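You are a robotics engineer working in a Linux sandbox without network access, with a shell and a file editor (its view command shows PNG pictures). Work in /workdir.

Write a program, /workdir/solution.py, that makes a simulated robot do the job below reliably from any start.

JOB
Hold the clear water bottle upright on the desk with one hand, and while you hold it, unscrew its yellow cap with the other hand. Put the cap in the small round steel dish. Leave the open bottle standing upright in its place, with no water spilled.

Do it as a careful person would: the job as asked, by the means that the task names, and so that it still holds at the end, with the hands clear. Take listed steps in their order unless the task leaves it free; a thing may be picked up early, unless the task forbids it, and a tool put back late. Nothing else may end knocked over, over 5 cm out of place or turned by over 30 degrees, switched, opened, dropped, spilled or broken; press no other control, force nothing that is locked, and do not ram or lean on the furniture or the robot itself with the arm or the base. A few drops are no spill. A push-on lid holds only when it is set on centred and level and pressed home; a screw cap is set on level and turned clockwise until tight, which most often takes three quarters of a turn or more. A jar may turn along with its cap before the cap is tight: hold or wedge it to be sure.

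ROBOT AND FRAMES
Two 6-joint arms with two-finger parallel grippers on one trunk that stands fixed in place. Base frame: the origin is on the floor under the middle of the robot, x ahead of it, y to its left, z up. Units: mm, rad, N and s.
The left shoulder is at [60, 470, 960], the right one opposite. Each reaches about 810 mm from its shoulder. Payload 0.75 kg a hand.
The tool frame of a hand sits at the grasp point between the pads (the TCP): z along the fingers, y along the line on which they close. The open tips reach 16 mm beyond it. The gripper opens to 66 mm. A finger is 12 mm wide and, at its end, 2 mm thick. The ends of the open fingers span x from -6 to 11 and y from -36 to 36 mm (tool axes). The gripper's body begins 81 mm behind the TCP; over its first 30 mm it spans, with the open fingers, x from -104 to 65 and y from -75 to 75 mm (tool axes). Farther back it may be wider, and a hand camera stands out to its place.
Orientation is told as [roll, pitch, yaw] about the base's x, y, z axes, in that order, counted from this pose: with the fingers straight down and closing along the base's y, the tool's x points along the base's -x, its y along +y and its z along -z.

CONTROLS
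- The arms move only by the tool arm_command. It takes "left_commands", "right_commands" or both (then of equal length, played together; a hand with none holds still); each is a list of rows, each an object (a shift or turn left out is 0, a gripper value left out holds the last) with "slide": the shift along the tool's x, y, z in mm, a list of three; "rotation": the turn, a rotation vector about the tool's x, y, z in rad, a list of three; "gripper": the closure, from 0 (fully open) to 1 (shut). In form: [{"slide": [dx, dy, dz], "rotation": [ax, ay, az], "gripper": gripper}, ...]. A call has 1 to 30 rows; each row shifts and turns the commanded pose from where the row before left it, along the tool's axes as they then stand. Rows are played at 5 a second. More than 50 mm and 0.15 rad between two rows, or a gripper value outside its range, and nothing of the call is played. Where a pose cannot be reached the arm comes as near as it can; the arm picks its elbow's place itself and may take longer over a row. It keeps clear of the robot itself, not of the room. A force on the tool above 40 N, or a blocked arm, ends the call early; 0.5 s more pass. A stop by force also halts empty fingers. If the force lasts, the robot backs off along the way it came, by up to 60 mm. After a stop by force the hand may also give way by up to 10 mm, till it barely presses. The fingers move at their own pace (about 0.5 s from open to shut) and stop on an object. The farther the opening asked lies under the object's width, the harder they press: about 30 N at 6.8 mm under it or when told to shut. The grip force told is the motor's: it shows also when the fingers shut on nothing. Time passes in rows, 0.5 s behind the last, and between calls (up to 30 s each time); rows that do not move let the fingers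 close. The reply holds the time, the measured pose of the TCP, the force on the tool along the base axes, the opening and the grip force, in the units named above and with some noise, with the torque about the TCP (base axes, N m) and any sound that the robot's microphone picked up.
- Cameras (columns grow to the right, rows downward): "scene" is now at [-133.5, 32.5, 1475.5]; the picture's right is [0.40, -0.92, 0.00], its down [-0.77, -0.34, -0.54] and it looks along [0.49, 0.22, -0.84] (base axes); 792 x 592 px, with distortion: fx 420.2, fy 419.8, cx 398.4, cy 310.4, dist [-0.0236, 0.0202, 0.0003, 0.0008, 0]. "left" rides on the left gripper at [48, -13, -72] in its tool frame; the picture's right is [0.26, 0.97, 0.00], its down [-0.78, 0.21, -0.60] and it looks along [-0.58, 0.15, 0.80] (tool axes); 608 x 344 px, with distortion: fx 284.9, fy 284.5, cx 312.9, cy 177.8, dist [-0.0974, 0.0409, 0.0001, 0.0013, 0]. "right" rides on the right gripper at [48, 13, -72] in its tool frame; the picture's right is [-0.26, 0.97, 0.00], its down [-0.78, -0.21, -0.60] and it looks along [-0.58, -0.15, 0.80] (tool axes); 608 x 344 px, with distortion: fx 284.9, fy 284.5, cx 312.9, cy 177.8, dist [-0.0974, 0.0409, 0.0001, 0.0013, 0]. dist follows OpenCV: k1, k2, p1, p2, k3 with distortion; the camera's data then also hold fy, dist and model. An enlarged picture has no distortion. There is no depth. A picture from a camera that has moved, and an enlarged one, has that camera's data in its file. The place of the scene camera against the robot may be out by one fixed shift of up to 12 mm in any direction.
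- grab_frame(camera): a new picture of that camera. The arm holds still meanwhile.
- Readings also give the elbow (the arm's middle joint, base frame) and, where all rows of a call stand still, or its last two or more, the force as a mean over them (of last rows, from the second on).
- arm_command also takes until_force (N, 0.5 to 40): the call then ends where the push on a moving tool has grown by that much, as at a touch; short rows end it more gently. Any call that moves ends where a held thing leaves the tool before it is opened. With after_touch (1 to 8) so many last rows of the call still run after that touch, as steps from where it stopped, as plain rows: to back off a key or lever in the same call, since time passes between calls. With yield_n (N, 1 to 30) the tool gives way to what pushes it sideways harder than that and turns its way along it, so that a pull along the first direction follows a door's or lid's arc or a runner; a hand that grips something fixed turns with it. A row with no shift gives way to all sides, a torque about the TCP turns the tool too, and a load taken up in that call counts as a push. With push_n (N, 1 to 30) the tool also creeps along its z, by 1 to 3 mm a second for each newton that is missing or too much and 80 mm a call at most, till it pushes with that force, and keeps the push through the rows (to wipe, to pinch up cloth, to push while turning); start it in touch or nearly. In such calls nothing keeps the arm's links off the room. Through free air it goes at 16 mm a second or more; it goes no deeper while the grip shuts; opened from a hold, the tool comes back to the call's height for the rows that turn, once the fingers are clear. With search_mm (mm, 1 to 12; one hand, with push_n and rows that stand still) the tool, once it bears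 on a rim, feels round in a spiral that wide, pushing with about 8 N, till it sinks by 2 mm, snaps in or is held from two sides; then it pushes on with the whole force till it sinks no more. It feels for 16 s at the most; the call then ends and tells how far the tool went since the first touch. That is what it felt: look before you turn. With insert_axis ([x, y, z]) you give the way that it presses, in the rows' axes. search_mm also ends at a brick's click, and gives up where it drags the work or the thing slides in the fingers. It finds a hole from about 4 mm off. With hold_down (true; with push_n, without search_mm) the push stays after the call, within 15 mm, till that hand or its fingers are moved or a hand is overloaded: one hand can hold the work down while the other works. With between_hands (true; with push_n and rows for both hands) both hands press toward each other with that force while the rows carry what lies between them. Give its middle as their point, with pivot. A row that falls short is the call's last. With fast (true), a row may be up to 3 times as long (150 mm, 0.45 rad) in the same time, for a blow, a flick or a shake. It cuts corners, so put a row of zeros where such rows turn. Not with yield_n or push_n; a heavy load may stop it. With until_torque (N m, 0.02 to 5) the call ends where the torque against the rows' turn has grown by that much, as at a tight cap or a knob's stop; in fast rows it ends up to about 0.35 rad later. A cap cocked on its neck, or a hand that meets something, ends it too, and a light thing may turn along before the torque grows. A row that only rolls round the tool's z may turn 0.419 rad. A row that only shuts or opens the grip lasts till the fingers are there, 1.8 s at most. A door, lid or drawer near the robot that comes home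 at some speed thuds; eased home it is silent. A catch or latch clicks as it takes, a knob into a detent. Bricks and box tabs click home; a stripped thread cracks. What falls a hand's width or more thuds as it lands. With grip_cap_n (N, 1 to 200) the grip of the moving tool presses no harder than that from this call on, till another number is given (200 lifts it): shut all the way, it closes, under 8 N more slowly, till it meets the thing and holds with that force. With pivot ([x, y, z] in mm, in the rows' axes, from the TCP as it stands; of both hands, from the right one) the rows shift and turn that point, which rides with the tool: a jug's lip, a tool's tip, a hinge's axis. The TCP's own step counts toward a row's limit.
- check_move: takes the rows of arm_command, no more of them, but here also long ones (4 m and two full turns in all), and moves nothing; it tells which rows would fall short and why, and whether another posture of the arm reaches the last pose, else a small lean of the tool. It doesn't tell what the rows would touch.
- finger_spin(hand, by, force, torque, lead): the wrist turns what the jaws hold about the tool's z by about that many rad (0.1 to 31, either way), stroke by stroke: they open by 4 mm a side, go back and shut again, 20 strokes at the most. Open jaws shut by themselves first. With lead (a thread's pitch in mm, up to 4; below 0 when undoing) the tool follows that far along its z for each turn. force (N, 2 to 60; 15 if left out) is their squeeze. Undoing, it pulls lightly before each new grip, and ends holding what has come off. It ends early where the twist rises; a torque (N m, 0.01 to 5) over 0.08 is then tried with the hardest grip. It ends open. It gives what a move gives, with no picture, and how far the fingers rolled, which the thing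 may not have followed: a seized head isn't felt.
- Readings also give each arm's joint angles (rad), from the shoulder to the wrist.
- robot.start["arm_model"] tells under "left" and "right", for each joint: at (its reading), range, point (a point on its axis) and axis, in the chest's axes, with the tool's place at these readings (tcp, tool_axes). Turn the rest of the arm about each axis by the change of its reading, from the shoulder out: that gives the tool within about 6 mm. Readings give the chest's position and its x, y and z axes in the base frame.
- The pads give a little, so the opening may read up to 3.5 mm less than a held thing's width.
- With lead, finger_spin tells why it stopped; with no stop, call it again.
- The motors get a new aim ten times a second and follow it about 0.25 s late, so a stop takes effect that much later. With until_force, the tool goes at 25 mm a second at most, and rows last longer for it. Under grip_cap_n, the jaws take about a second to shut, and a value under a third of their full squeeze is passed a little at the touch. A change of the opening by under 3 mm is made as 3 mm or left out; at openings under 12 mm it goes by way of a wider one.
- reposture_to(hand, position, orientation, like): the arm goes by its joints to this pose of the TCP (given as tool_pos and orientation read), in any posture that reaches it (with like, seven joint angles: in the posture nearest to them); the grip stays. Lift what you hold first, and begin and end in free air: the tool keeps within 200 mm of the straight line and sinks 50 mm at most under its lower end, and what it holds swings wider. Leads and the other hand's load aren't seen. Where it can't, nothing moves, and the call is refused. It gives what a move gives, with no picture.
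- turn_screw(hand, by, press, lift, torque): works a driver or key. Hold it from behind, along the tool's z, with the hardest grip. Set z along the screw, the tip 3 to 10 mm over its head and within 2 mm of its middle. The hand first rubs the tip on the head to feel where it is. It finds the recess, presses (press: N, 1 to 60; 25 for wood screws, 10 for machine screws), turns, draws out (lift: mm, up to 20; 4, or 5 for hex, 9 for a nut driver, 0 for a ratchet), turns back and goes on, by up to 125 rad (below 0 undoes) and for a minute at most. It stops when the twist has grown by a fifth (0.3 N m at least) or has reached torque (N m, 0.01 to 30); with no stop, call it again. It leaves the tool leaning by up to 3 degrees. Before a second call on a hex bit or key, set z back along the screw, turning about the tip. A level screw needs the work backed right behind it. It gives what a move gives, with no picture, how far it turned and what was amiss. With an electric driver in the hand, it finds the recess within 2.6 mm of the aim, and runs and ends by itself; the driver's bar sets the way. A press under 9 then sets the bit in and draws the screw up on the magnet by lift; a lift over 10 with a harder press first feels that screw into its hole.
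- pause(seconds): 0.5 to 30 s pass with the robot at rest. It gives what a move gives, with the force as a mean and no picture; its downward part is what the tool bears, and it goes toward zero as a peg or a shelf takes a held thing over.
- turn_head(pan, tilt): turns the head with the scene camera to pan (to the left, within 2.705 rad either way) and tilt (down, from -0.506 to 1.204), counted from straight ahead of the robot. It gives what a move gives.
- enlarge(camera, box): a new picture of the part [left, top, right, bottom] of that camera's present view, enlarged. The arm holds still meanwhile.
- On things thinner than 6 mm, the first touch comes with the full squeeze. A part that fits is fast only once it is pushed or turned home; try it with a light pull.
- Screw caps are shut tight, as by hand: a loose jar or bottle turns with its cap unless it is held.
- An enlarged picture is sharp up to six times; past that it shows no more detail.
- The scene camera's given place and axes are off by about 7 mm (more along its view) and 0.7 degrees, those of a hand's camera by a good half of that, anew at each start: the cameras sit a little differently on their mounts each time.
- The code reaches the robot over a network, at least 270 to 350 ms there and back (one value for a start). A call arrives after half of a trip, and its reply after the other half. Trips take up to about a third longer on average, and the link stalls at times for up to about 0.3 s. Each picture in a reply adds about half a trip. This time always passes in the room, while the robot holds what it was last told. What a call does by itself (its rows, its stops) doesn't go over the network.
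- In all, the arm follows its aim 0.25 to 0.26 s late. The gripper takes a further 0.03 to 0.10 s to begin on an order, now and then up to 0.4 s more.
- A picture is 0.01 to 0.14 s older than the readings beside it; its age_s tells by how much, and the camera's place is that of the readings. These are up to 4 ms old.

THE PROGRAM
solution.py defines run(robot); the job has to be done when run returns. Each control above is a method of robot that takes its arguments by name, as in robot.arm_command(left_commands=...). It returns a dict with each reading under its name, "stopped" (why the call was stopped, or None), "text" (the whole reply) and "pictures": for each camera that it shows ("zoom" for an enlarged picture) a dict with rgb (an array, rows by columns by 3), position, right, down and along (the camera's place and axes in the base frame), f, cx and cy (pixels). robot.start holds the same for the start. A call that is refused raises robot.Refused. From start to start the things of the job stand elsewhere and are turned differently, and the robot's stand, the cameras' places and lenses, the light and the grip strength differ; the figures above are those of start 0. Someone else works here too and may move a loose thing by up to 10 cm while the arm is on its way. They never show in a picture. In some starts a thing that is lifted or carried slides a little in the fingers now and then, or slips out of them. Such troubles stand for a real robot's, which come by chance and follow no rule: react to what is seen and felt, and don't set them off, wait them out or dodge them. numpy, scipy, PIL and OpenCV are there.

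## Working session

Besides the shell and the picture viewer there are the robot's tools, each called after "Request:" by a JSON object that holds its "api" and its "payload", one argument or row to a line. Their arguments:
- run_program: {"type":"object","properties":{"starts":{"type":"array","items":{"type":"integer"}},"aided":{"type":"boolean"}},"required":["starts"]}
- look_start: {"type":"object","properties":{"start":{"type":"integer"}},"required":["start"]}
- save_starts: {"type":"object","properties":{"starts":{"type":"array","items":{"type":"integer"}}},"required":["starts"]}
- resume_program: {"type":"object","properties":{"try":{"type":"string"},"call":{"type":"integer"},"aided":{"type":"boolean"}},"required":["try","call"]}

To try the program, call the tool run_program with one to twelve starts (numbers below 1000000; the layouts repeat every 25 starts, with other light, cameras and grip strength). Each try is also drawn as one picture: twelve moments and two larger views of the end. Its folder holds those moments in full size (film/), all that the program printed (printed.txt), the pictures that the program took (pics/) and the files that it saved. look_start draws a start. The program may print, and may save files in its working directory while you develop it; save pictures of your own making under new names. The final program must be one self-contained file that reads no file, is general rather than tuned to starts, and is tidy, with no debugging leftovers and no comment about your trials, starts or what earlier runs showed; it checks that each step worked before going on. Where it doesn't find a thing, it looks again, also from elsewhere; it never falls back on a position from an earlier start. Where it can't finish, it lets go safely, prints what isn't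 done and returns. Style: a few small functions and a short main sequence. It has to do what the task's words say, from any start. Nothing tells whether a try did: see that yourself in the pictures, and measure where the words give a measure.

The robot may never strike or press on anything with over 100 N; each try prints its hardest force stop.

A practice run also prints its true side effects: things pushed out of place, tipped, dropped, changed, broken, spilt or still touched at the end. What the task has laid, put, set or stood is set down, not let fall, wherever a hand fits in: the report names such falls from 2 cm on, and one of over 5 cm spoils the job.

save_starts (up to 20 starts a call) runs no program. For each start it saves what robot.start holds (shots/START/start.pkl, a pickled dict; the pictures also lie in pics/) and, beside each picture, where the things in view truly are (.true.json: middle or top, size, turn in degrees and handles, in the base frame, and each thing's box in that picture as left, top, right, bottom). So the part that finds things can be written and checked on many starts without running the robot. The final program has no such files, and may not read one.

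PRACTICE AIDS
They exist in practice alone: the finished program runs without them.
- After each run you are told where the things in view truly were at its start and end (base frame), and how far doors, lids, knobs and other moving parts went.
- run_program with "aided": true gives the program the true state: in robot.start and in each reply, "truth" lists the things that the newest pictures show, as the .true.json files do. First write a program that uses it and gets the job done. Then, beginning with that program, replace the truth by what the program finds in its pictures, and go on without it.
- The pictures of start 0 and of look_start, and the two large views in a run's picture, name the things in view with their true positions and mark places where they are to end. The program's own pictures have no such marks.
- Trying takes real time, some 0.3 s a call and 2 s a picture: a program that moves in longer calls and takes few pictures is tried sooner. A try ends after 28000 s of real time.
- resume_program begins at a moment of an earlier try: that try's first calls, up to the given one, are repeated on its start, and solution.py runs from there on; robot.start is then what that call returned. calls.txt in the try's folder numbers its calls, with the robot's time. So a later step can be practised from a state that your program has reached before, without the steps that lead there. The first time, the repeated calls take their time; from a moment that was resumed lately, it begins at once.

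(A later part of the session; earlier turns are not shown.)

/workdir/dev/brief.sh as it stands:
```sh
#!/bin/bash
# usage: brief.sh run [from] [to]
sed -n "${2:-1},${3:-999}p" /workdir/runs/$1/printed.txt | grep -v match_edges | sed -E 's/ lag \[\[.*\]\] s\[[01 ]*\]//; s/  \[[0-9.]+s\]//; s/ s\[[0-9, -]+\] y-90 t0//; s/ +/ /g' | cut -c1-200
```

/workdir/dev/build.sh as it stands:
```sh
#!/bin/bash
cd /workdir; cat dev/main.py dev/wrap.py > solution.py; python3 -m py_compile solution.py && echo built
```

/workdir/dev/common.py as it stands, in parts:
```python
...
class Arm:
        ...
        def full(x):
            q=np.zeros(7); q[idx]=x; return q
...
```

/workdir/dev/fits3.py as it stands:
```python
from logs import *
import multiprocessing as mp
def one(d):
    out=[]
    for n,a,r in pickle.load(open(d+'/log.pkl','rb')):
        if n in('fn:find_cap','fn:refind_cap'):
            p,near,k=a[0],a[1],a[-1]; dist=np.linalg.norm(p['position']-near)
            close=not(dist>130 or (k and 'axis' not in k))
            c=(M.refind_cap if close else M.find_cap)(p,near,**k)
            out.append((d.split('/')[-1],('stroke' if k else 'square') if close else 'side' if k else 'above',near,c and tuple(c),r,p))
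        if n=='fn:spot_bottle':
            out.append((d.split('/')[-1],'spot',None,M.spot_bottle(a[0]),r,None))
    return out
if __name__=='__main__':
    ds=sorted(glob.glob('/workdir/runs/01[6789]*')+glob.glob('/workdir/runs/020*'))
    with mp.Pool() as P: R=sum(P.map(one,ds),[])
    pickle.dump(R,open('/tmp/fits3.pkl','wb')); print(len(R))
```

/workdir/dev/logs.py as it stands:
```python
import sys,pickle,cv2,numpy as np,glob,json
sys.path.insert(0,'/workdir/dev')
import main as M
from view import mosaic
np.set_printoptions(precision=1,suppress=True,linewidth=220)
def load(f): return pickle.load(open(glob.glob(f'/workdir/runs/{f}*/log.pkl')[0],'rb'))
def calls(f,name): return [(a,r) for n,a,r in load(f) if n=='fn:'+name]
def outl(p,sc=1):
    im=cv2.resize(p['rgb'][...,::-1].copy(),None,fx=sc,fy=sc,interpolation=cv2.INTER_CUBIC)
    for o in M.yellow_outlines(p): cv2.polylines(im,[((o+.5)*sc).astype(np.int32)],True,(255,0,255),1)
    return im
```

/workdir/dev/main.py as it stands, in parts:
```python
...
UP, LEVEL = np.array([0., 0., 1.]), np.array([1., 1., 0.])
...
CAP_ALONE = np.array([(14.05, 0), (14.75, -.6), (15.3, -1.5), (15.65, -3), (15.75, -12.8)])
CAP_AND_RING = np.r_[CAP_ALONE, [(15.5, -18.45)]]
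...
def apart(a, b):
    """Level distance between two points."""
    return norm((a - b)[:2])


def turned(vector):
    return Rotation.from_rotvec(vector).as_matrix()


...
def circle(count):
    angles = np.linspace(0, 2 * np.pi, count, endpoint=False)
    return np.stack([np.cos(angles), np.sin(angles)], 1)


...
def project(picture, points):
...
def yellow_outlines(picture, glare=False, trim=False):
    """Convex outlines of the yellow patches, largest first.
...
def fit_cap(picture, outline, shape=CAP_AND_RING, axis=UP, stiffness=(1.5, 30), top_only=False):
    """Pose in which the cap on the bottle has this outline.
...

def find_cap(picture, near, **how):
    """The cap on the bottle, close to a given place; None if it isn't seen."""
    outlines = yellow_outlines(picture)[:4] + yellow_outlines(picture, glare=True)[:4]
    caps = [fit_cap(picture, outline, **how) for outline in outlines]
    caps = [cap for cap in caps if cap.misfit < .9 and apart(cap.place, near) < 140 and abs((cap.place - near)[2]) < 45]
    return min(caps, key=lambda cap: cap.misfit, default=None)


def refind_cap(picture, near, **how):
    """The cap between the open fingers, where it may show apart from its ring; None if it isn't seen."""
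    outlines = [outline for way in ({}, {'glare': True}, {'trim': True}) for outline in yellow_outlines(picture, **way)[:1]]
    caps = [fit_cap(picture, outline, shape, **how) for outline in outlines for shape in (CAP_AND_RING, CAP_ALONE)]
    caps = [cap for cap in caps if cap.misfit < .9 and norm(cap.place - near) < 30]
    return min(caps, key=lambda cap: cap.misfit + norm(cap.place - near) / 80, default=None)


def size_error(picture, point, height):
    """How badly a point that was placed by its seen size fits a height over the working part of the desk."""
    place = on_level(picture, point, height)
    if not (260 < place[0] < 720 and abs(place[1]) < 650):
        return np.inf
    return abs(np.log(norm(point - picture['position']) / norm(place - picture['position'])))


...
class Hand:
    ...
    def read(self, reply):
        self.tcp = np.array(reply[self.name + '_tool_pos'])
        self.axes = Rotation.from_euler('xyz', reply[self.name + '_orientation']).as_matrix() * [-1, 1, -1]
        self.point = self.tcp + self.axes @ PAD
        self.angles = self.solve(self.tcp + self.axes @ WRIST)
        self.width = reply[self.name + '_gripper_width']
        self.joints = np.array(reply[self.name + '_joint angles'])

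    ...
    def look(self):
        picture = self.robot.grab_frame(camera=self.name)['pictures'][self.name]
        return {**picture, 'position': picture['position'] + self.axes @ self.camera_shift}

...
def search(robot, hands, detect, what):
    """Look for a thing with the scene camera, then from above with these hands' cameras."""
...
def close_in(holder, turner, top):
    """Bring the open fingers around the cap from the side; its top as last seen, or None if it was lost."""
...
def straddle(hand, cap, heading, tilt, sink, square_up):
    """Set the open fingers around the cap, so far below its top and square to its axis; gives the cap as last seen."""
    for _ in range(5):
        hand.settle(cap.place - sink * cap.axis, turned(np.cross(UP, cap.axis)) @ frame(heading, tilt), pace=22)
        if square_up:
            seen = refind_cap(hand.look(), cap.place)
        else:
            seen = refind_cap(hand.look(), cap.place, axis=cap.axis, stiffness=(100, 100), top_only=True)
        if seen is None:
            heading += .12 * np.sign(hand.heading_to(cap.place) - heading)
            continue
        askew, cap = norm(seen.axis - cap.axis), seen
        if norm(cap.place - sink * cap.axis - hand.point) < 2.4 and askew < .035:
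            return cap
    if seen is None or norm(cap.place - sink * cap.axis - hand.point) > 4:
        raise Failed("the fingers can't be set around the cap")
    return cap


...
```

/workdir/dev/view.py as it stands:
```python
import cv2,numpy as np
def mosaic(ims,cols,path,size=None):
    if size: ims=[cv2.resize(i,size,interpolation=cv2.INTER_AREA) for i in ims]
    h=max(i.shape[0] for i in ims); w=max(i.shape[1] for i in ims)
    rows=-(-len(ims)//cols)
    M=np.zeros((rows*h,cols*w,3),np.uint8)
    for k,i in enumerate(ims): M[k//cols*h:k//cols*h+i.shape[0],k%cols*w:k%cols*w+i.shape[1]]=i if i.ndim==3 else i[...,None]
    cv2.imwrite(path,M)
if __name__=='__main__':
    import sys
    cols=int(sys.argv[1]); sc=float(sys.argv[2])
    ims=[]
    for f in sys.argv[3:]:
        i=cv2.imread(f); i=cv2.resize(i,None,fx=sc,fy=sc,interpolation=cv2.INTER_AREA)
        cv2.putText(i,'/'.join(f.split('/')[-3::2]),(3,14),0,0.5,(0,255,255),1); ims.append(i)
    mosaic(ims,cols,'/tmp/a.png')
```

View /tmp/a.png

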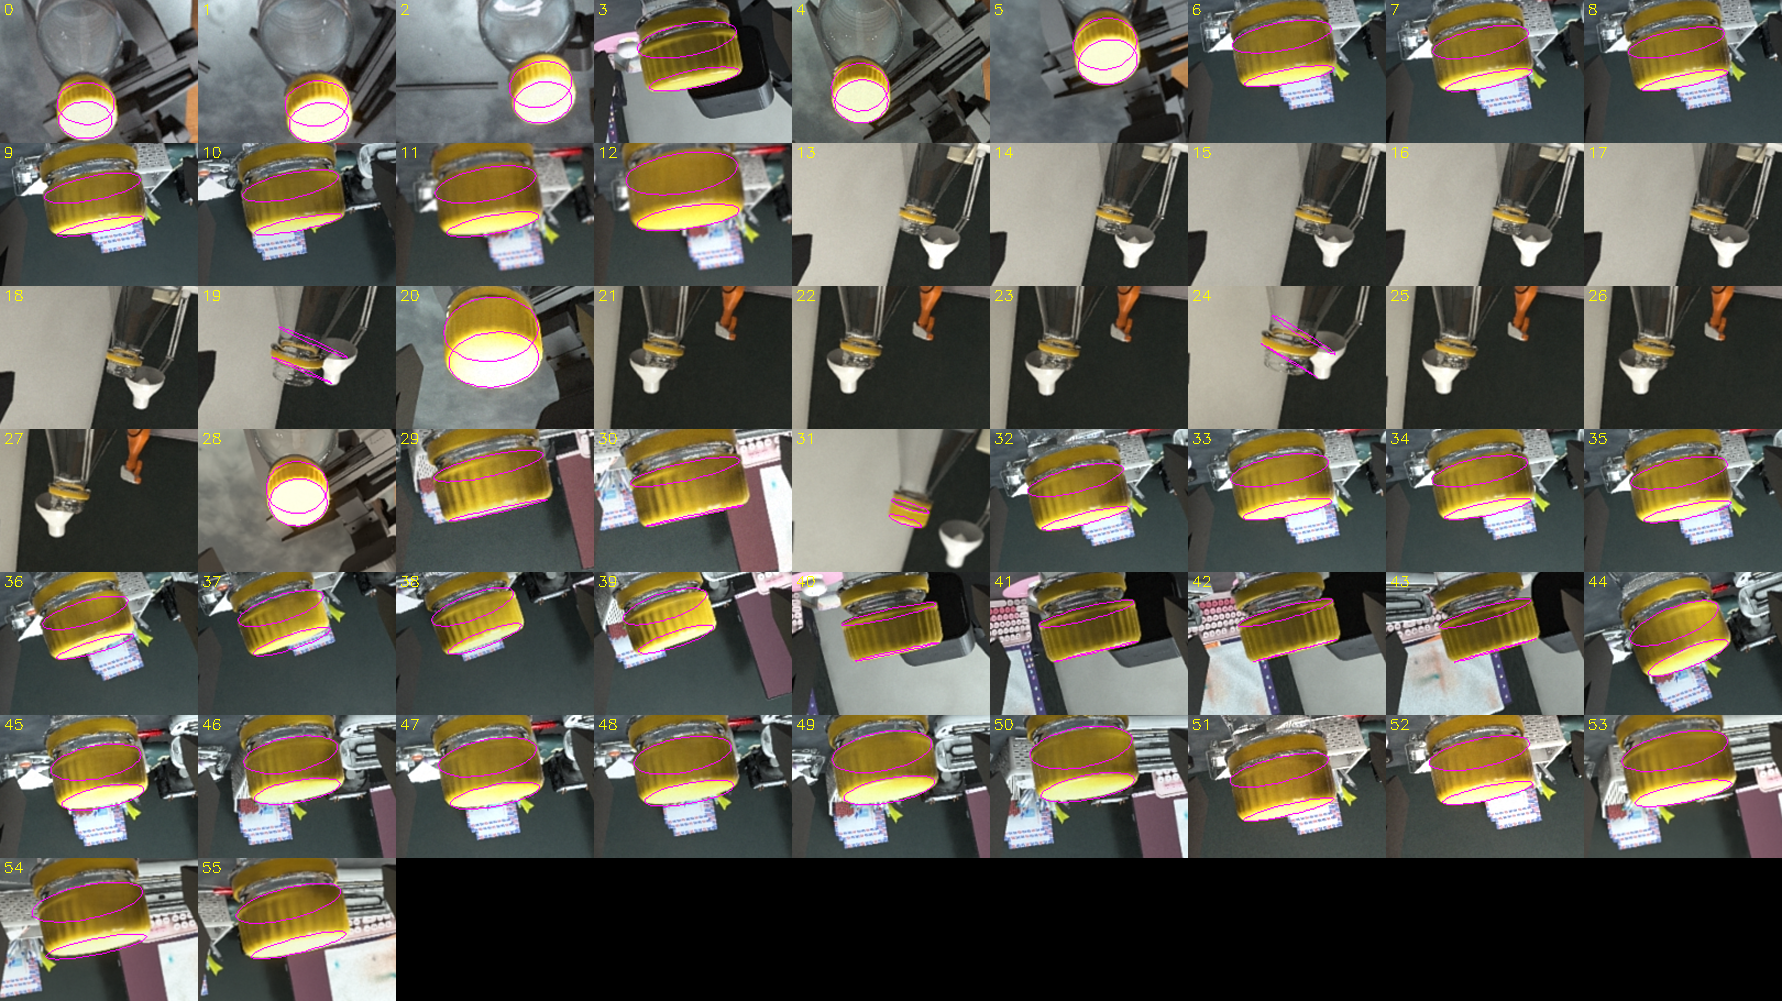

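```bash
cd /workdir && python3 - <<'E'
p='dev/main.py'; s=open(p).read()
def rep(a,b):
    global s
    assert s.count(a)==1,(s.count(a),a)
    s=s.replace(a,b)
a=s.index('def find_cap'); b=s.index('def size_error')
s=s[:a]+'''def find_cap(picture, near, shapes=(CAP_AND_RING,), **how):
    """The cap on the bottle, close to a given place; None if it isn't seen."""
    outlines = [outline for glare, trim in ((False, False), (True, False), (False, True))
                for outline in yellow_outlines(picture, glare, trim)[:3]]
    caps = [fit_cap(picture, outline, shape, **how) for outline in outlines for shape in shapes]
    caps = [cap for cap in caps if cap.misfit < .75 and apart(cap.place, near) < 140 and abs(cap.place - near)[2] < 45]
    distance = norm(near - picture['position'])
    return min(caps, key=lambda cap: cap.misfit + norm(cap.place - near) / distance, default=None)


'''+s[b:]
rep('''        if square_up:
            seen = refind_cap(hand.look(), cap.place)
        else:
            seen = refind_cap(hand.look(), cap.place, axis=cap.axis, stiffness=(100, 100), top_only=True)
''','''        how = {} if square_up else dict(axis=cap.axis, stiffness=(100, 100), top_only=True)
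        seen = find_cap(hand.look(), cap.place, (CAP_AND_RING, CAP_ALONE), **how)
''')
open(p,'w').write(s)
s=open('dev/fits3.py').read()
s=s.replace("c=(M.refind_cap if close else M.find_cap)(p,near,**k)","c=M.find_cap(p,near,(M.CAP_AND_RING,M.CAP_ALONE)[:1+close],**k)")
open('dev/fits3.py','w').write(s)
E
cp /tmp/fits3.pkl /tmp/fits3_prev.pkl
OMP_NUM_THREADS=1 OPENBLAS_NUM_THREADS=1 timeout 575 dev/py dev/fits3.py
cat > /tmp/q5.py <<'E'
from logs import *
R=pickle.load(open('/tmp/fits3.pkl','rb')); Q=pickle.load(open('/tmp/fits3_prev.pkl','rb'))
for kind in ('side','above','square','stroke'):
    S=[r for r in R if r[1]==kind]
    print(kind,len(S),'None old/new',sum(r[4] is None for r in S),sum(r[3] is None for r in S),np.percentile([r[3][2] for r in S if r[3]],[50,90,99,100]).round(2).tolist())
f=lambda c,near: f'{c[2]:.2f}{c[0]-near}' if c else None
for r,q in zip(R,Q):
    if r[1]=='spot' or (r[3] is None and q[3] is None): continue
    if r[3] is None or q[3] is None or np.linalg.norm(r[3][0]-q[3][0])>2 or r[3][2]>.45: print(r[0],r[1],f(r[3],r[2]),'prev',f(q[3],r[2]))
E
dev/py /tmp/q5.py | sed -E 's/ +/ /g'
```

```text
744
side 260 None old/new 15 31 [0.18, 0.28, 0.68, 0.74]
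above 48 None old/new 4 0 [0.23, 0.3, 0.39, 0.4]
square 199 None old/new 6 0 [0.18, 0.28, 0.32, 0.33]
stroke 157 None old/new 19 0 [0.16, 0.28, 0.45, 0.73]
017_start15 side 0.26[-0.6 -0.8 1. ] prev 0.29[-1.5 0.5 -0.3]
018_start133 side None prev 0.78[-26.6 43.2 -10.7]
018_start133 side 0.71[-26.4 43.5 -9.7] prev 0.71[-26.4 43.5 -9.7]
018_start133 side 0.74[-24.8 40.3 -9.9] prev 0.74[-24.8 40.3 -9.9]
018_start133 side None prev 0.79[-26.2 44.8 -9.5]
018_start133 side None prev 0.76[-25.6 43.5 -11.1]
019_start36 side None prev 0.84[-14.3 32.2 -11. ]
019_start36 side None prev 0.85[-17.8 42.7 -13.6]
020_start205 stroke 0.73[11.6 0.6 -3.5] prev 0.73[11.6 0.6 -3.5]
020_start205 side 0.58[ 4.2 -2.6 2. ] prev 0.58[ 4.2 -2.6 2. ]
020_start205 side 0.64[-0.4 1.9 -0.3] prev 0.64[-0.4 1.9 -0.3]
020_start205 side 0.69[ 2.6 -1. 1.5] prev 0.69[ 2.6 -1. 1.5]
020_start223 stroke 0.50[-0.7 -2.4 3.3] prev 0.50[-0.7 -2.4 3.3]
```

```bash
cd /workdir && python3 - <<'E'
p='dev/main.py'; s=open(p).read()
def rep(a,b):
    global s
    assert s.count(a)==1,(s.count(a),a)
    s=s.replace(a,b)
rep("def find_cap(picture, near, shapes=(CAP_AND_RING,), **how):","def find_cap(picture, near, **how):")
rep("for outline in outlines for shape in shapes]","for outline in outlines for shape in (CAP_AND_RING, CAP_ALONE)]")
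rep("cap.place, (CAP_AND_RING, CAP_ALONE), **how)","cap.place, **how)")
open(p,'w').write(s)
s=open('dev/fits3.py').read()
s=s.replace("c=M.find_cap(p,near,(M.CAP_AND_RING,M.CAP_ALONE)[:1+close],**k)","c=None if close else M.find_cap(p,near,**k)")
open('dev/fits3.py','w').write(s)
E
cp /tmp/fits3.pkl /tmp/fits3_prev.pkl
OMP_NUM_THREADS=1 OPENBLAS_NUM_THREADS=1 timeout 575 dev/py dev/fits3.py
sed -i "s/for kind in ('side','above','square','stroke')/for kind in ('side','above')/; s/if r\[1\]=='spot' or/if r[1] in('spot','square','stroke') or/" /tmp/q5.py
dev/py /tmp/q5.py | sed -E 's/ +/ /g' | head -70
```

```text
744
side 260 None old/new 15 24 [0.15, 0.22, 0.48, 0.57]
above 48 None old/new 4 0 [0.22, 0.28, 0.37, 0.4]
016_start1 side 0.24[ 7.5 -16. 2.9] prev 0.23[ 14.5 -24.2 5.7]
016_start1 side 0.15[-0. 2.1 -1.5] prev 0.17[1. 0.2 1. ]
016_start1 above 0.24[11. 14. 8.2] prev 0.31[13.8 21.6 4.8]
016_start1 above 0.19[ 6.8 15.9 10.7] prev 0.19[12.1 21.2 7.6]
016_start11 side 0.25[-26.3 -23. 9.5] prev 0.34[-22.1 -28.6 11.5]
016_start11 side 0.13[ 0.6 1.9 -1.5] prev 0.24[1.1 1. 0.5]
016_start12 side 0.25[36.6 21.4 -0.7] prev 0.25[44.8 13.9 1.6]
016_start12 side 0.10[-2. 1.5 -2.8] prev 0.22[-1.6 0.5 -0.9]
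016_start12 above 0.21[-13.8 -10.5 -3.1] prev 0.24[-8.6 -5.4 -7.3]
016_start14 side 0.12[-1.7 4.5 -2.5] prev 0.21[-0. 1.6 0.2]
016_start14 side 0.12[-0.2 2.2 -0.7] prev 0.22[0.7 0.7 0.8]
016_start14 side 0.09[-0.3 1.7 -1.1] prev 0.31[0.6 0.3 1.8]
016_start22 side 0.12[-0. -1.1 -0.6] prev 0.22[ 1. -0.2 1.6]
017_start1 side 0.26[ 5.9 -14.9 2.6] prev 0.25[ 14.4 -25. 6.1]
017_start1 side 0.14[-0.2 2.3 -1.7] prev 0.16[1. 0.1 0.9]
017_start1 above 0.26[10. 11.3 10. ] prev 0.27[12.9 19. 6.9]
017_start10 side 0.14[-2. 2.8 -1. ] prev 0.20[-1.1 0.9 1.1]
017_start10 side 0.14[-1.5 1.2 -0.4] prev 0.20[-0.7 0. 1.1]
017_start15 side 0.17[-3. 2.9 -2.2] prev 0.26[-0.6 -0.8 1. ]
017_start15 side 0.12[-1.8 0.7 -0.6] prev 0.19[-0.9 -0.9 1.6]
017_start16 side 0.22[14.2 14.9 7.8] prev 0.36[20.6 7.9 11.1]
017_start16 side 0.12[-1.5 1.1 -3.5] prev 0.20[-0.8 -0. -0.6]
017_start19 side 0.26[ 8.1 -11.7 -14. ] prev 0.23[ 14.1 -17.4 -12.2]
017_start20 side 0.27[-13.7 7.9 13.6] prev 0.35[-12.1 10.3 14.7]
017_start20 side 0.16[ 0.8 -1.1 -3.5] prev 0.22[ 2.1 0. -0. ]
017_start21 side 0.14[-0.9 2.7 -1.6] prev 0.18[-0.2 1. 0.3]
017_start21 side 0.09[-0.3 2.1 -1.8] prev 0.22[-0. 1. 0.1]
017_start24 side 0.13[-0.3 1.5 -2.5] prev 0.20[ 0. 0.3 -0.3]
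018_start100 side 0.09[-2.9 2.3 -2. ] prev 0.28[-0.9 0.2 1.9]
018_start118 side 0.13[-1.1 0.5 -1.7] prev 0.25[-0.1 -0.5 -0.2]
018_start133 side 0.21[12.3 8.4 6.7] prev 0.19[18.5 -0.6 10. ]
018_start133 side 0.11[-1.5 1.3 -1.6] prev 0.19[-0.6 0.4 0.3]
018_start133 side 0.47[-27.1 44.1 -11.3] prev None
018_start133 side 0.48[-27.6 45.7 -11.1] prev 0.71[-26.4 43.5 -9.7]
018_start133 side 0.57[-27. 44.2 -11.8] prev 0.74[-24.8 40.3 -9.9]
018_start133 side 0.36[-26.2 45. -9.7] prev None
018_start133 side 0.55[-27.2 46.6 -12.4] prev None
018_start134 side 0.19[27.7 17.4 4.5] prev 0.31[35.9 29.4 7.8]
018_start134 side 0.24[28.9 18.7 6.1] prev 0.26[32.7 23.7 7.5]
018_start134 side 0.11[-0.9 -1.2 -3. ] prev 0.17[ 0.2 -0.1 -0.4]
018_start140 side 0.13[-2.4 1. -2. ] prev 0.29[-1.6 -0.6 -0.4]
019_start31 side 0.22[ -7.7 -10.2 -2. ] prev 0.22[ -0.2 -21.1 2.3]
019_start31 side 0.22[-4.2 7.9 -3.7] prev 0.26[-1. 4.2 -1.5]
019_start31 side 0.10[-1. 1.8 -1.5] prev 0.21[0.4 0.3 0.6]
019_start31 above 0.33[12.1 9.1 3.5] prev 0.36[11.3 11. -0.3]
019_start32 side 0.22[11.8 12.5 10.5] prev 0.23[19.1 5.3 13.7]
019_start32 side 0.12[-0.9 1.5 -3.1] prev 0.22[-0.7 0.2 -0.2]
019_start34 side 0.21[14.7 -6.7 4.9] prev 0.31[18.6 -1.4 6.5]
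019_start36 side 0.10[ 0.2 1.6 -1.7] prev 0.28[ 0.6 0.2 -0.1]
019_start36 above 0.22[18.9 8. 0.4] prev 0.29[19.7 12.3 -4.2]
019_start36 side 0.49[-17.5 43.2 -12.9] prev None
019_start36 side 0.36[-15.9 37.2 -12.5] prev None
019_start36 side 0.34[-18.3 43.8 -13.8] prev None
019_start36 side 0.47[-18.9 48.6 -14.8] prev None
019_start39 side 0.18[-0.2 2.9 -1.3] prev 0.22[1.2 0.5 0.9]
019_start39 side 0.11[-0.2 1.6 -1.6] prev 0.24[ 1. -0.1 1.1]
019_start41 side 0.23[18.7 1.4 13.5] prev 0.27[25.7 -5.6 16.1]
019_start41 side 0.14[-1.3 1.6 -3.5] prev 0.18[-1. 0.4 -1. ]
019_start44 side 0.28[ -4.8 -7.6 -12.9] prev 0.28[ 1.8 -13.9 -11.4]
019_start44 side 0.12[-0.7 2.6 -0.4] prev 0.18[0.1 0.7 1.5]
020_start202 side 0.25[-2.4 9.2 2.7] prev 0.34[ 6.7 24. 6.8]
020_start202 side 0.12[-0.3 -0.4 -1.5] prev 0.30[0.6 0. 0.9]
020_start204 side 0.16[ 9.8 10.6 6.4] prev 0.26[15. 0.8 9.4]
020_start204 side 0.14[-1.7 1.1 -2.6] prev 0.21[-1. -0.3 -1.4]
020_start205 side 0.09[-0.8 1.4 -1.6] prev 0.19[-0. 0.3 0.8]
020_start209 side 0.25[ 22.5 -20.9 6.4] prev 0.32[ 25.3 -17.5 7.6]
020_start209 side 0.13[-1.6 -1.4 -3.2] prev 0.18[-0.5 -0.2 -0.6]
020_start210 side 0.21[ 1. -1. -14.2] prev 0.22[ 9.5 -8.1 -12.1]
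```

```bash
cd /workdir && python3 - <<'E'
p='dev/main.py'; s=open(p).read()
def rep(a,b):
    global s
    assert s.count(a)==1,(s.count(a),a)
    s=s.replace(a,b)
rep("def find_cap(picture, near, **how):","def find_cap(picture, near, shapes=(CAP_AND_RING,), **how):")
rep("for outline in outlines for shape in (CAP_AND_RING, CAP_ALONE)]","for outline in outlines for shape in shapes]")
rep("seen = find_cap(hand.look(), cap.place, **how)","seen = find_cap(hand.look(), cap.place, (CAP_AND_RING, CAP_ALONE), **how)")
open(p,'w').write(s)
E
cp dev/main.py dev/main_v17.py
cat > /tmp/q6.py <<'E'
from logs import *
ims=[]
for d in sorted(glob.glob('/workdir/runs/01[6789]*')+glob.glob('/workdir/runs/020*')):
    L=pickle.load(open(d+'/log.pkl','rb')); v=[round(r,1) for n,a,r in L if n=='fn:yellow_length']
    print(d[-12:],[float(x) for x in v],end='; ')
print()
L=load('020_start218')
for n,a,r in L:
    if n=='fn:find_dish' and len(a)>2:
        p=a[0]; im=p['rgb'][...,::-1].copy()
        if r is not None:
            for rad,h in M.DISH_CIRCLES: cv2.polylines(im,[np.int32(M.project(p,r+np.c_[rad*M.circle(36),np.full(36,h)]))],True,(255,0,255),1)
        ims.append(im[:344,:608])
mosaic(ims,4,'/tmp/a.png',size=(456,258))
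E
dev/py /tmp/q6.py; dev/brief.sh 020_start218 | grep -n "find_dish" ; grep -B3 "find_dish -> None" runs/020_start218/printed.txt | cut -c1-200
```

```text
s/016_start1 []; /016_start10 [31.2]; /016_start11 [54.0, 54.3, 54.7, 61.3]; /016_start12 [40.3, 41.3, 42.6, 52.5]; /016_start14 [56.5, 57.1, 56.5, 63.4]; /016_start22 [35.5, 36.2, 36.6, 44.6]; s/016_start3 [46.6, 48.6, 49.2, 54.4]; s/016_start7 [49.7, 50.8, 50.1, 56.5]; s/017_start1 [41.6, 42.4, 43.9, 50.7]; /017_start10 [29.4, 29.9, 31.5, 45.5]; /017_start15 [54.3, 55.3, 56.3, 63.8]; /017_start16 [56.0, 56.9, 58.0, 64.7]; /017_start19 []; /017_start20 [55.5, 56.0, 58.1, 63.4]; /017_start21 [28.6, 29.4, 30.0, 41.2]; /017_start24 [31.7, 32.1, 35.8, 47.5]; 018_start100 [38.4, 56.0]; 018_start117 [80.2, 88.5]; 018_start118 [76.4, 85.7]; 018_start123 [29.4, 41.3]; 018_start133 [78.0, 85.1]; 018_start134 [73.0, 79.1]; 018_start140 [54.8, 61.8]; /018_start19 [28.6, 43.6]; /019_start31 [80.5, 88.6]; /019_start32 [49.3, 57.4]; /019_start34 [70.3, 76.2]; /019_start36 [56.7, 64.7]; /019_start39 [56.1, 65.6]; /019_start41 [62.0, 70.0]; /019_start42 [80.5, 92.6]; /019_start44 [27.3, 34.4]; 020_start202 [79.0, 84.3]; 020_start204 [75.9, 84.4]; 020_start205 [36.3, 53.1]; 020_start209 [82.0, 84.7]; 020_start210 [29.8, 47.1]; 020_start213 [78.3, 86.3]; 020_start218 [76.4, 82.5]; 020_start220 [59.7, 70.7]; 020_start221 [28.6, 36.3]; 020_start222 [41.1, 48.1]; 020_start223 [32.5, 46.0]; 020_start224 [34.1, 44.0]; 
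5: find_dish -> [ 424.2 -174.2 752. ]
82: find_dish -> [ 431.6 -182.6 745.7]
85: find_dish -> [ 430.9 -182.2 747. ]
92: find_dish -> None
105: find_dish -> [ 423.9 -173.4 752.7]
#72 t=127 r move [ 473.6 -209.5  866.7] rot(z=-33,t=23) err [-0.7  2.4 -1.3] lag [[7, -3], [49, 5], [10, -5]] s[0 0 0] F[-3.5, -1.3, -8.7] Tz -0.09 w39.9
#73 PIC right w[385, -71, 857] y-170 t0 l[429, -181, 760] y-8 t0 s[430, -180, 760] y-90 t0
   match_edges -> ([ 433.2 -181.6  749. ], 0.52)  [0.3s]
   find_dish -> None  [0.3s]
```

View /tmp/a.png

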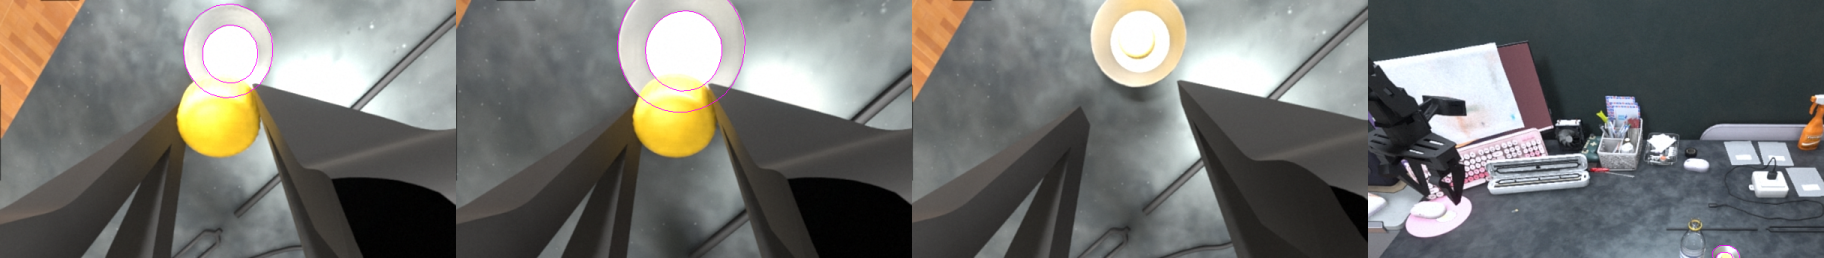

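```bash
cd /workdir && awk 'length>120{print FILENAME": "FNR": "$0}' dev/main.py; python3 -m pyflakes dev/main.py 2>&1 | head; wc -l dev/main.py; sed -n '/^def close_in/,/^# ---- Unscrewing/p' dev/main.py
```

```text
dev/main.py: 316:         upper, fore = Rotation.from_euler('yz', [(angles[1], angles[0]), (angles[1] + angles[2], angles[0])]).as_matrix()
python3.13: No module named pyflakes
836 dev/main.py
def close_in(holder, turner, top):
    """Bring the open fingers around the cap from the side; its top as last seen, or None if it was lost."""
    far = min(190, apart(top, holder.shoulder) - 330)
    rot = frame(holder.heading_to(top), 1.42)
    holder.swing(holder.within_reach(top - (far + 20) * rot[:, 2] * LEVEL + 110 * UP, rot), rot)
    axes = [UP]
    for gap in (far, 110, 65, 30, 0):
        doubt = gap / 5 * rot[:, 2] * LEVEL  # from afar, the bottle may seem out of reach when it isn't
        hold = plan_hold(holder, turner, top) or plan_hold(holder, turner, top - doubt)
        if hold is None:
            raise Failed('the bottle is out of reach')
        rot = rot if gap == far else hold.rot
        x, y, _ = np.median(axes[-3:], axis=0) @ rot
        rot = rot @ turned(np.arctan(y / x) * UP * (gap < 50))
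        holder.settle(top - 10 * UP + (hold.depth - gap) * rot[:, 2] * LEVEL, rot, within=5 if gap else 2)
        cap = find_cap(holder.look(), top, top_only=True)
        if cap is None or gap < far and apart(cap.place, top) > 30:
            return None
        top = cap.place
        if gap > 50:
            axes.append(cap.axis)
    return top


def let_go(job):
    """Open the hand that holds the bottle, rise to where the bottle is thin, back away and park."""
    hand, job.holder = job.holder, None
    hand.grip(OPEN)
    hand.settle(np.r_[hand.point[:2], CAP_TOP - 15], within=10, pace=8)
    hand.move(hand.within_reach(hand.point - 90 * hand.rot[:, 2] + 20 * UP, hand.rot), pace=15)
    hand.park()


def hold_bottle(job):
    """Grip the bottle with one hand; gives the other one, which is the right hand wherever that can turn the cap."""
    left, right = job.left, job.right
    for _ in range(4):
        top = search(job.robot, (left, right), spot_bottle, 'bottle')
        to_left, to_right = apart(top, left.shoulder), apart(top, right.shoulder)
        holder, turner = (left, right) if to_right < max(to_left, 685) and to_left > 465 else (right, left)
        top = close_in(holder, turner, top)
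        hold = None if top is None else plan_hold(holder, turner, top)
        if hold is None:
            holder.park()
            continue
        place = top - hold.drop * UP + hold.depth * holder.rot[:, 2] * LEVEL
        job.holder, job.bottle = holder, top
        holder.settle(np.r_[place[:2], top[2] - 35], pace=8)
        holder.settle(place, within=4, pace=6)
        holder.grip(0, force=20)
        if holder.width > 40:
            return turner
        let_go(job)
    raise Failed("the bottle can't be gripped")


# ---- Unscrewing
```

```bash
cd /workdir && python3 - <<'E'
p='dev/main.py'; s=open(p).read()
def rep(a,b):
    global s
    assert s.count(a)==1,(s.count(a),a)
    s=s.replace(a,b)
rep('''        upper, fore = Rotation.from_euler('yz', [(angles[1], angles[0]), (angles[1] + angles[2], angles[0])]).as_matrix()
''','''        waist, lean, bend = angles
        upper, fore = Rotation.from_euler('yz', [(lean, waist), (lean + bend, waist)]).as_matrix()
''')
rep('''def close_in(holder, turner, top):
    """Bring the open fingers around the cap from the side; its top as last seen, or None if it was lost."""
''','''def close_in(holder, turner, top, leeway):
    """Bring the open fingers around the cap from the side; its top as last seen, or None if it is gone or moved.

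    The leeway is how far from the given place the cap may be at the first look.
    """
''')
rep('''        x, y, _ = np.median(axes[-3:], axis=0) @ rot
        rot = rot @ turned(np.arctan(y / x) * UP * (gap < 50))
''','''        if gap < 50:  # roll the hand square to the bottle
            x, y, _ = np.median(axes[-3:], axis=0) @ rot
            rot = rot @ turned(np.arctan(y / x) * UP)
''')
rep("if cap is None or gap < far and apart(cap.place, top) > 30:","if cap is None or apart(cap.place, top) > (leeway if gap == far else 30):")
rep('''    for _ in range(4):
        top = search(job.robot, (left, right), spot_bottle, 'bottle')''','''    for leeway in (55, 80, 110, 140):
        top = search(job.robot, (left, right), spot_bottle, 'bottle')''')
rep("top = close_in(holder, turner, top)\n","top = close_in(holder, turner, top, leeway)\n")
open(p,'w').write(s)
E
cat > dev/shift.py <<'E'

def _fake(name, k):
    f = globals()[name]; used = []
    def g(picture, *a):
        r = f(picture, *a)
        if r is not None and not used and not a:
            used.append(1); rng = np.random.default_rng(int(abs(picture['position'][0]) * 100) + int(picture['rgb'].sum()) + k)
            ang = rng.uniform(0, 6.28); d = rng.choice([45, 70, 100]) * np.array([np.cos(ang), np.sin(ang), 0])
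            print('FORCED shift of', name, d); r = r + d
        return r
    globals()[name] = g
_fake('spot_bottle', 0); _fake('find_dish', 1)
E
cat dev/main.py dev/wrap.py dev/shift.py > solution.py; python3 -m py_compile solution.py && echo ok
```

```text
ok
```

Request:
{"api": "run_program", "payload": {
  "starts": [205,303,310,314,317,320,323,312],
  "aided": true
}}

```text
start 205: the program ran to its end; ended at 179 s after 103 calls; force stops 0; side effects: none; picture: runs/021_start205/film.png
truly, at the start (base frame, mm): water bottle middle [429.0, 93.0, 856.0], turned 100.0 degrees; lid middle [429.0, 93.0, 960.0], turned 100.0 degrees; steel screw dish middle [480.0, -130.0, 760.0], turned -90.0 degrees; new sealing strip length middle [600.0, 26.0, 753.0], turned to -0.0 degrees (shut 0.0, open 50.0); new sealing strip length middle [600.0, -16.0, 753.0], turned to -0.0 degrees (shut 0.0, open 50.0); new sealing strip length middle [600.0, -58.0, 753.0], turned to 0.0 degrees (shut 0.0, open 50.0); new sealing strip middle [600.0, -100.0, 754.0], turned -90.0 degrees
truly, at the end (base frame, mm): water bottle middle [429.0, 93.0, 856.0], turned 102.0 degrees
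truly, parts that move: new sealing strip length turns from 0 (shut) to 50 (open) degrees: -0 at the start, -0 to -0 on the way, -0 at the end; new sealing strip length turns from 0 (shut) to 50 (open) degrees: -0 at the start, -0 to -0 on the way, -0 at the end; new sealing strip length turns from 0 (shut) to 50 (open) degrees: 0 at the start, 0 to 0 on the way, 0 at the end; new sealing strip length turns from 0 (shut) to 50 (open) degrees: 0 at the start, 0 to 0 on the way, 0 at the end; new sealing strip length turns from 0 (shut) to 50 (open) degrees: -0 at the start, -0 to -0 on the way, -0 at the end; new sealing strip length turns from 0 (shut) to 50 (open) degrees: -0 at the start, -0 to -0 on the way, -0 at the end
=================================================================================================================================================================================================================================================================================================================================================================================================================================================================================================================================================================================================================================================================================================================================================================================================================================================================================================================================================================================================================================================================================================================================================================================================================================================================================================================================================================================================================================================================================================================================================================================================================================================================================================================================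==================================================================================================================================================================================================================================================================================================================================================================================================================================================================================================================================================================================================================================================================================================================================================================================================================================================================

start 303: the program ran to its end; ended at 187 s after 103 calls; force stops 0; side effects: none; picture: runs/021_start303/film.png
truly, at the start (base frame, mm): water bottle middle [513.0, -73.0, 856.0], turned 25.0 degrees; lid middle [513.0, -73.0, 960.0], turned 25.0 degrees; steel screw dish middle [530.0, -180.0, 760.0], turned -90.0 degrees; new sealing strip length middle [650.0, -276.0, 753.0], turned to -0.0 degrees (shut 0.0, open 50.0); new sealing strip length middle [650.0, -234.0, 753.0], turned to -0.0 degrees (shut 0.0, open 50.0); new sealing strip length middle [650.0, -192.0, 753.0], turned to 0.0 degrees (shut 0.0, open 50.0); new sealing strip middle [650.0, -150.0, 754.0], turned -90.0 degrees
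truly, at the end (base frame, mm): water bottle middle [513.0, -72.0, 856.0], turned 25.0 degrees
truly, parts that move: new sealing strip length turns from 0 (shut) to 50 (open) degrees: -0 at the start, -0 to -0 on the way, -0 at the end; new sealing strip length turns from 0 (shut) to 50 (open) degrees: -0 at the start, -0 to -0 on the way, -0 at the end; new sealing strip length turns from 0 (shut) to 50 (open) degrees: 0 at the start, 0 to 0 on the way, 0 at the end; new sealing strip length turns from 0 (shut) to 50 (open) degrees: -0 at the start, -0 to -0 on the way, -0 at the end; new sealing strip length turns from 0 (shut) to 50 (open) degrees: -0 at the start, -0 to -0 on the way, -0 at the end; new sealing strip length turns from 0 (shut) to 50 (open) degrees: 0 at the start, 0 to 0 on the way, 0 at the end
==============================================================================================================================================================================================================================================================================================================================================================================================================================================================================================================================================================================================================================================================================================================================================================================================================================================================================================================================================================================================================================================================================================================================================================================================================================================================================================================================================================================================================================================================================================================================================================================================================================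=====================================================================================================================================================================================================================================================================================================================================================================================================================================================================================================================================================================================================================================================================================================================================================================================================================================================================================================================================================================

start 310: the program ran to its end; ended at 192 s after 102 calls; force stops 0; side effects: none; picture: runs/021_start310/film.png
truly, at the start (base frame, mm): water bottle middle [467.0, 70.0, 856.0], turned 1.0 degrees; lid middle [467.0, 70.0, 960.0], turned 1.0 degrees; steel screw dish middle [480.0, -130.0, 760.0], turned -90.0 degrees
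truly, at the end (base frame, mm): water bottle middle [468.0, 70.0, 856.0], turned 2.0 degrees
truly, parts that move: new sealing strip length turns from 0 (shut) to 50 (open) degrees: 0 at the start, 0 to 0 on the way, 0 at the end; new sealing strip length turns from 0 (shut) to 50 (open) degrees: -0 at the start, -0 to -0 on the way, -0 at the end; new sealing strip length turns from 0 (shut) to 50 (open) degrees: -0 at the start, -0 to -0 on the way, -0 at the end; new sealing strip length turns from 0 (shut) to 50 (open) degrees: 0 at the start, 0 to 0 on the way, 0 at the end; new sealing strip length turns from 0 (shut) to 50 (open) degrees: -0 at the start, -0 to -0 on the way, -0 at the end; new sealing strip length turns from 0 (shut) to 50 (open) degrees: -0 at the start, -0 to -0 on the way, -0 at the end
================================================================================================================================================================================================================================================================================================================================================================================================================================================================================================================================================================================================================================================================================================================================================================================================================================================================================================================================================================================================================================================================================================================================================================================================================================================================================================================================================================================================================================================================================================================================================================================================================================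===================================================================================================================================================================================================================================================================================================================================================================================================================================================================================================================================================================================================================================================================================================================================================================================================================================================================================================================================================================

start 314: the program ran to its end; ended at 179 s after 98 calls; force stops 0; side effects: none; picture: runs/021_start314/film.png
truly, at the start (base frame, mm): water bottle middle [424.0, -19.0, 856.0], turned -76.0 degrees; lid middle [424.0, -19.0, 960.0], turned -76.0 degrees; steel screw dish middle [480.0, -130.0, 760.0], turned -90.0 degrees
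truly, at the end (base frame, mm): water bottle middle [425.0, -20.0, 856.0], turned -76.0 degrees
truly, parts that move: new sealing strip length turns from 0 (shut) to 50 (open) degrees: -0 at the start, -0 to -0 on the way, -0 at the end; new sealing strip length turns from 0 (shut) to 50 (open) degrees: -0 at the start, -0 to -0 on the way, -0 at the end; new sealing strip length turns from 0 (shut) to 50 (open) degrees: 0 at the start, 0 to 0 on the way, 0 at the end; new sealing strip length turns from 0 (shut) to 50 (open) degrees: 0 at the start, 0 to 0 on the way, 0 at the end; new sealing strip length turns from 0 (shut) to 50 (open) degrees: -0 at the start, -0 to -0 on the way, -0 at the end; new sealing strip length turns from 0 (shut) to 50 (open) degrees: -0 at the start, -0 to -0 on the way, -0 at the end
=============================================================================================================================================================================================================================================================================================================================================================================================================================================================================================================================================================================================================================================================================================================================================================================================================================================================================================================================================================================================================================================================================================================================================================================================================================================================================================================================================================================================================================================================================================================================================================================================================================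======================================================================================================================================================================================================================================================================================================================================================================================================================================================================================================================================================================================================================================================================================================================================================================================================================================================================================================================================================================

start 317: the program ran to its end; ended at 181 s after 92 calls; force stops 0; side effects: none; picture: runs/021_start317/film.png
truly, at the start (base frame, mm): water bottle middle [395.0, -73.0, 856.0], turned 3.0 degrees; lid middle [395.0, -73.0, 960.0], turned 3.0 degrees; steel screw dish middle [480.0, -230.0, 760.0], turned -90.0 degrees
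truly, at the end (base frame, mm): water bottle middle [397.0, -74.0, 856.0], turned 4.0 degrees; lid middle [481.0, -229.0, 760.0], turned -125.0 degrees
truly, parts that move: new sealing strip length turns from 0 (shut) to 50 (open) degrees: -0 at the start, -0 to -0 on the way, -0 at the end; new sealing strip length turns from 0 (shut) to 50 (open) degrees: -0 at the start, -0 to -0 on the way, -0 at the end; new sealing strip length turns from 0 (shut) to 50 (open) degrees: 0 at the start, 0 to 0 on the way, 0 at the end; new sealing strip length turns from 0 (shut) to 50 (open) degrees: 0 at the start, 0 to 0 on the way, 0 at the end; new sealing strip length turns from 0 (shut) to 50 (open) degrees: -0 at the start, -0 to -0 on the way, -0 at the end; new sealing strip length turns from 0 (shut) to 50 (open) degrees: -0 at the start, -0 to -0 on the way, -0 at the end
=====================================================================================================================================================================================================================================================================================================================================================================================================================================================================================================================================================================================================================================================================================================================================================================================================================================================================================================================================================================================================================================================================================================================================================================================================================================================================================================================================================================================================================================================================================================================================================================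==============================================================================================================================================================================================================================================================================================================================================================================================================================================================================================================================================================================================================================================================================================================================================================================================================================================================================================================================================================================================================================

start 320: the program ran to its end; ended at 259 s after 140 calls; force stops 0; side effects: none; picture: runs/021_start320/film.png
truly, at the start (base frame, mm): water bottle middle [492.0, 143.0, 856.0], turned -18.0 degrees; lid middle [492.0, 143.0, 960.0], turned -18.0 degrees; steel screw dish middle [530.0, -130.0, 760.0], turned -90.0 degrees
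truly, at the end (base frame, mm): water bottle middle [492.0, 140.0, 857.0], turned -17.0 degrees
truly, parts that move: new sealing strip length turns from 0 (shut) to 50 (open) degrees: -0 at the start, -0 to -0 on the way, -0 at the end; new sealing strip length turns from 0 (shut) to 50 (open) degrees: 0 at the start, 0 to 0 on the way, 0 at the end; new sealing strip length turns from 0 (shut) to 50 (open) degrees: -0 at the start, -0 to -0 on the way, -0 at the end; new sealing strip length turns from 0 (shut) to 50 (open) degrees: 0 at the start, 0 to 0 on the way, 0 at the end; new sealing strip length turns from 0 (shut) to 50 (open) degrees: -0 at the start, -0 to -0 on the way, -0 at the end; new sealing strip length turns from 0 (shut) to 50 (open) degrees: -0 at the start, -0 to -0 on the way, -0 at the end; right release button slides from 0 (shut) to 3 (open) mm: -0 at the start, -0 to -0 on the way, -0 at the end; new sealing strip length turns from 0 (shut) to 50 (open) degrees: -0 at the start, -0 to -0 on the way, 0 at the end
=======================================================================================================================================================================================================================================================================================================================================================================================================================================================================================================================================================================================================================================================================================================================================================================================================================================================================================================================================================================================================================================================================================================================================================================================================================================================================================================================================================================================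============================================================================================================================================================================================================================================================================================================================================================================================================================================================================================================================================================================================================================================================================================================================================================================================================================================================================================================================================================================================================================================================================================================================================================================================================

start 323: the program ran to its end; ended at 205 s after 109 calls; force stops 0; side effects: none; picture: runs/021_start323/film.png
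truly, at the start (base frame, mm): water bottle middle [398.0, 115.0, 856.0], turned -52.0 degrees; lid middle [398.0, 115.0, 960.0], turned -52.0 degrees; steel screw dish middle [480.0, -130.0, 760.0], turned -90.0 degrees; new sealing strip length middle [600.0, -16.0, 753.0], turned to -0.0 degrees (shut 0.0, open 50.0); new sealing strip length middle [600.0, -58.0, 753.0], turned to 0.0 degrees (shut 0.0, open 50.0); new sealing strip length middle [600.0, 26.0, 753.0], turned to -0.0 degrees (shut 0.0, open 50.0); new sealing strip middle [600.0, -100.0, 754.0], turned -90.0 degrees
truly, at the end (base frame, mm): water bottle middle [396.0, 117.0, 856.0], turned -50.0 degrees
truly, parts that move: new sealing strip length turns from 0 (shut) to 50 (open) degrees: -0 at the start, -0 to -0 on the way, -0 at the end; new sealing strip length turns from 0 (shut) to 50 (open) degrees: 0 at the start, 0 to 0 on the way, 0 at the end; new sealing strip length turns from 0 (shut) to 50 (open) degrees: -0 at the start, -0 to -0 on the way, -0 at the end; new sealing strip length turns from 0 (shut) to 50 (open) degrees: 0 at the start, 0 to 0 on the way, 0 at the end; new sealing strip length turns from 0 (shut) to 50 (open) degrees: -0 at the start, -0 to -0 on the way, -0 at the end; new sealing strip length turns from 0 (shut) to 50 (open) degrees: -0 at the start, -0 to -0 on the way, -0 at the end
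================================================================================================================================================================================================================================================================================================================================================================================================================================================================================================================================================================================================================================================================================================================================================================================================================================================================================================================================================================================================================================================================================================================================================================================================================================================================================================================================================================================================================================================================================================================================================================================================================================================================================================================================================================================================================================================================================================================================================================================================================================================================================================================================================================================================================================================================================================================================================================================================================================================================================================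===================================================================================================

start 312: the program ran to its end; ended at 176 s after 102 calls; force stops 0; side effects: none; picture: runs/021_start312/film.png
truly, at the start (base frame, mm): water bottle middle [403.0, 34.0, 856.0], turned -17.0 degrees; lid middle [403.0, 34.0, 960.0], turned -17.0 degrees; steel screw dish middle [480.0, -130.0, 760.0], turned -90.0 degrees
truly, at the end (base frame, mm): water bottle middle [404.0, 35.0, 856.0], turned -16.0 degrees
truly, parts that move: new sealing strip length turns from 0 (shut) to 50 (open) degrees: -0 at the start, -0 to -0 on the way, -0 at the end; new sealing strip length turns from 0 (shut) to 50 (open) degrees: -0 at the start, -0 to -0 on the way, -0 at the end; new sealing strip length turns from 0 (shut) to 50 (open) degrees: 0 at the start, 0 to 0 on the way, 0 at the end; new sealing strip length turns from 0 (shut) to 50 (open) degrees: 0 at the start, 0 to 0 on the way, 0 at the end; new sealing strip length turns from 0 (shut) to 50 (open) degrees: -0 at the start, -0 to -0 on the way, -0 at the end; new sealing strip length turns from 0 (shut) to 50 (open) degrees: -0 at the start, -0 to -0 on the way, -0 at the end; grey mouse left button slides from 0 (shut) to 1 (open) mm: -0 at the start, -0 to -0 on the way, -0 at the end
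================================================================================================================================================================================================================================================================================================================================================================================================================================================================================================================================================================================================================================================================================================================================================================================================================================================================================================================================================================================================================================================================================================================================================================================================================================================================================================================================================================================================================================================================================================================================================================================================================================================================================================================================================================================================================================================================================================================================================================================================================================================================================================================================================================================================================================================================================================================================================================================================================================================================================================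===================================================================================================
```

```bash
cd /workdir && cp dev/main.py dev/main_v18.py; dev/py dev/report.py 021 | tr '\n' ' ' | sed -E 's/ +/ /g; s/021_/\n/g; s/FORCED shift of//g' | cut -c1-420; cp dev/main.py solution.py
```

```text
start205 bottle[429. 93.] maxmove 2 maxz 857 tilt 1 yaw 2 dishmove 0 cap-dish [-6. -6. 0.] t0  find_dish [ 9.4 -44. 0. ]  spot_bottle [ 61.7 -33. 0. ] l51.9 r30.4 r30.6 r30.6 r30.4 com:T is_:T put:T 
start303 bottle[513. -73.] maxmove 1 maxz 857 tilt 1 yaw 0 dishmove 0 cap-dish [2. 2. 0.] t0  find_dish [-70.7 -70.7 0. ]  spot_bottle [ 95.4 -29.9 0. ] close_in? l52.5 r30.3 r30.4 r30.4 r30.3 com:T find_dish? is_:T put:T 
start310 bottle[467. 70.] maxmove 4 maxz 857 tilt 2 yaw 1 dishmove 0 cap-dish [-9. -7. 0.] t0  find_dish [-57.6 -81.8 0. ]  spot_bottle [77.4 63.3 0. ] close_in? l51.3 r30.8 r30.8 r30.4 r30.0 com:T find_dish? is_:T put:T 
start312 bottle[403. 34.] maxmove 2 maxz 857 tilt 1 yaw 1 dishmove 0 cap-dish [-2. 1. 0.] t0  find_dish [45. -1.3 0. ]  spot_bottle [-28.2 -35.1 0. ] close_in? l52.5 r30.5 r30.2 r30.2 r30.2 com:T is_:T put:T 
start314 bottle[424. -19.] maxmove 2 maxz 857 tilt 1 yaw 0 dishmove 2 cap-dish [-4. 3. 0.] t0  find_dish [ 48.7 -87.3 0. ]  spot_bottle [-27.3 96.2 0. ] close_in? l51.4 r30.7 r30.7 r30.7 r30.5 com:T find_dish? is_:T put:T 
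start317 bottle[395. -73.] maxmove 2 maxz 857 tilt 1 yaw 1 dishmove 0 cap-dish [1. 1. 0.] t0  find_dish [-57.6 39.8 0. ]  spot_bottle [ 6.7 -69.7 0. ] close_in? l52.1 r30.4 r30.1 com:T find_dish? is_:T put:T 
start320 bottle[492. 143.] maxmove 3 maxz 857 tilt 1 yaw 1 dishmove 0 cap-dish [ 5. -2. 0.] t0  find_dish [-68.6 -13.8 0. ]  spot_bottle [-68.3 -15.3 0. ] close_in? r52.0 l30.5 l30.8 l30.2 l30.8 com:T lay[440.9 0. 751.7] find_dish? is_:F loose([464.6 14.4 758. ], False) r30.5 find_dish? is_:T put:T 
start323 bottle[398. 115.] maxmove 4 maxz 857 tilt 1 yaw 2 dishmove 1 cap-dish [-4. 5. 0.] t0  find_dish [-37.8 -24.4 0. ]  spot_bottle [69.9 -3.6 0. ] r52.2 l30.4 l30.4 com:T lay[422.5 -30. 758.2] r30.8 is_:T put:T 
```

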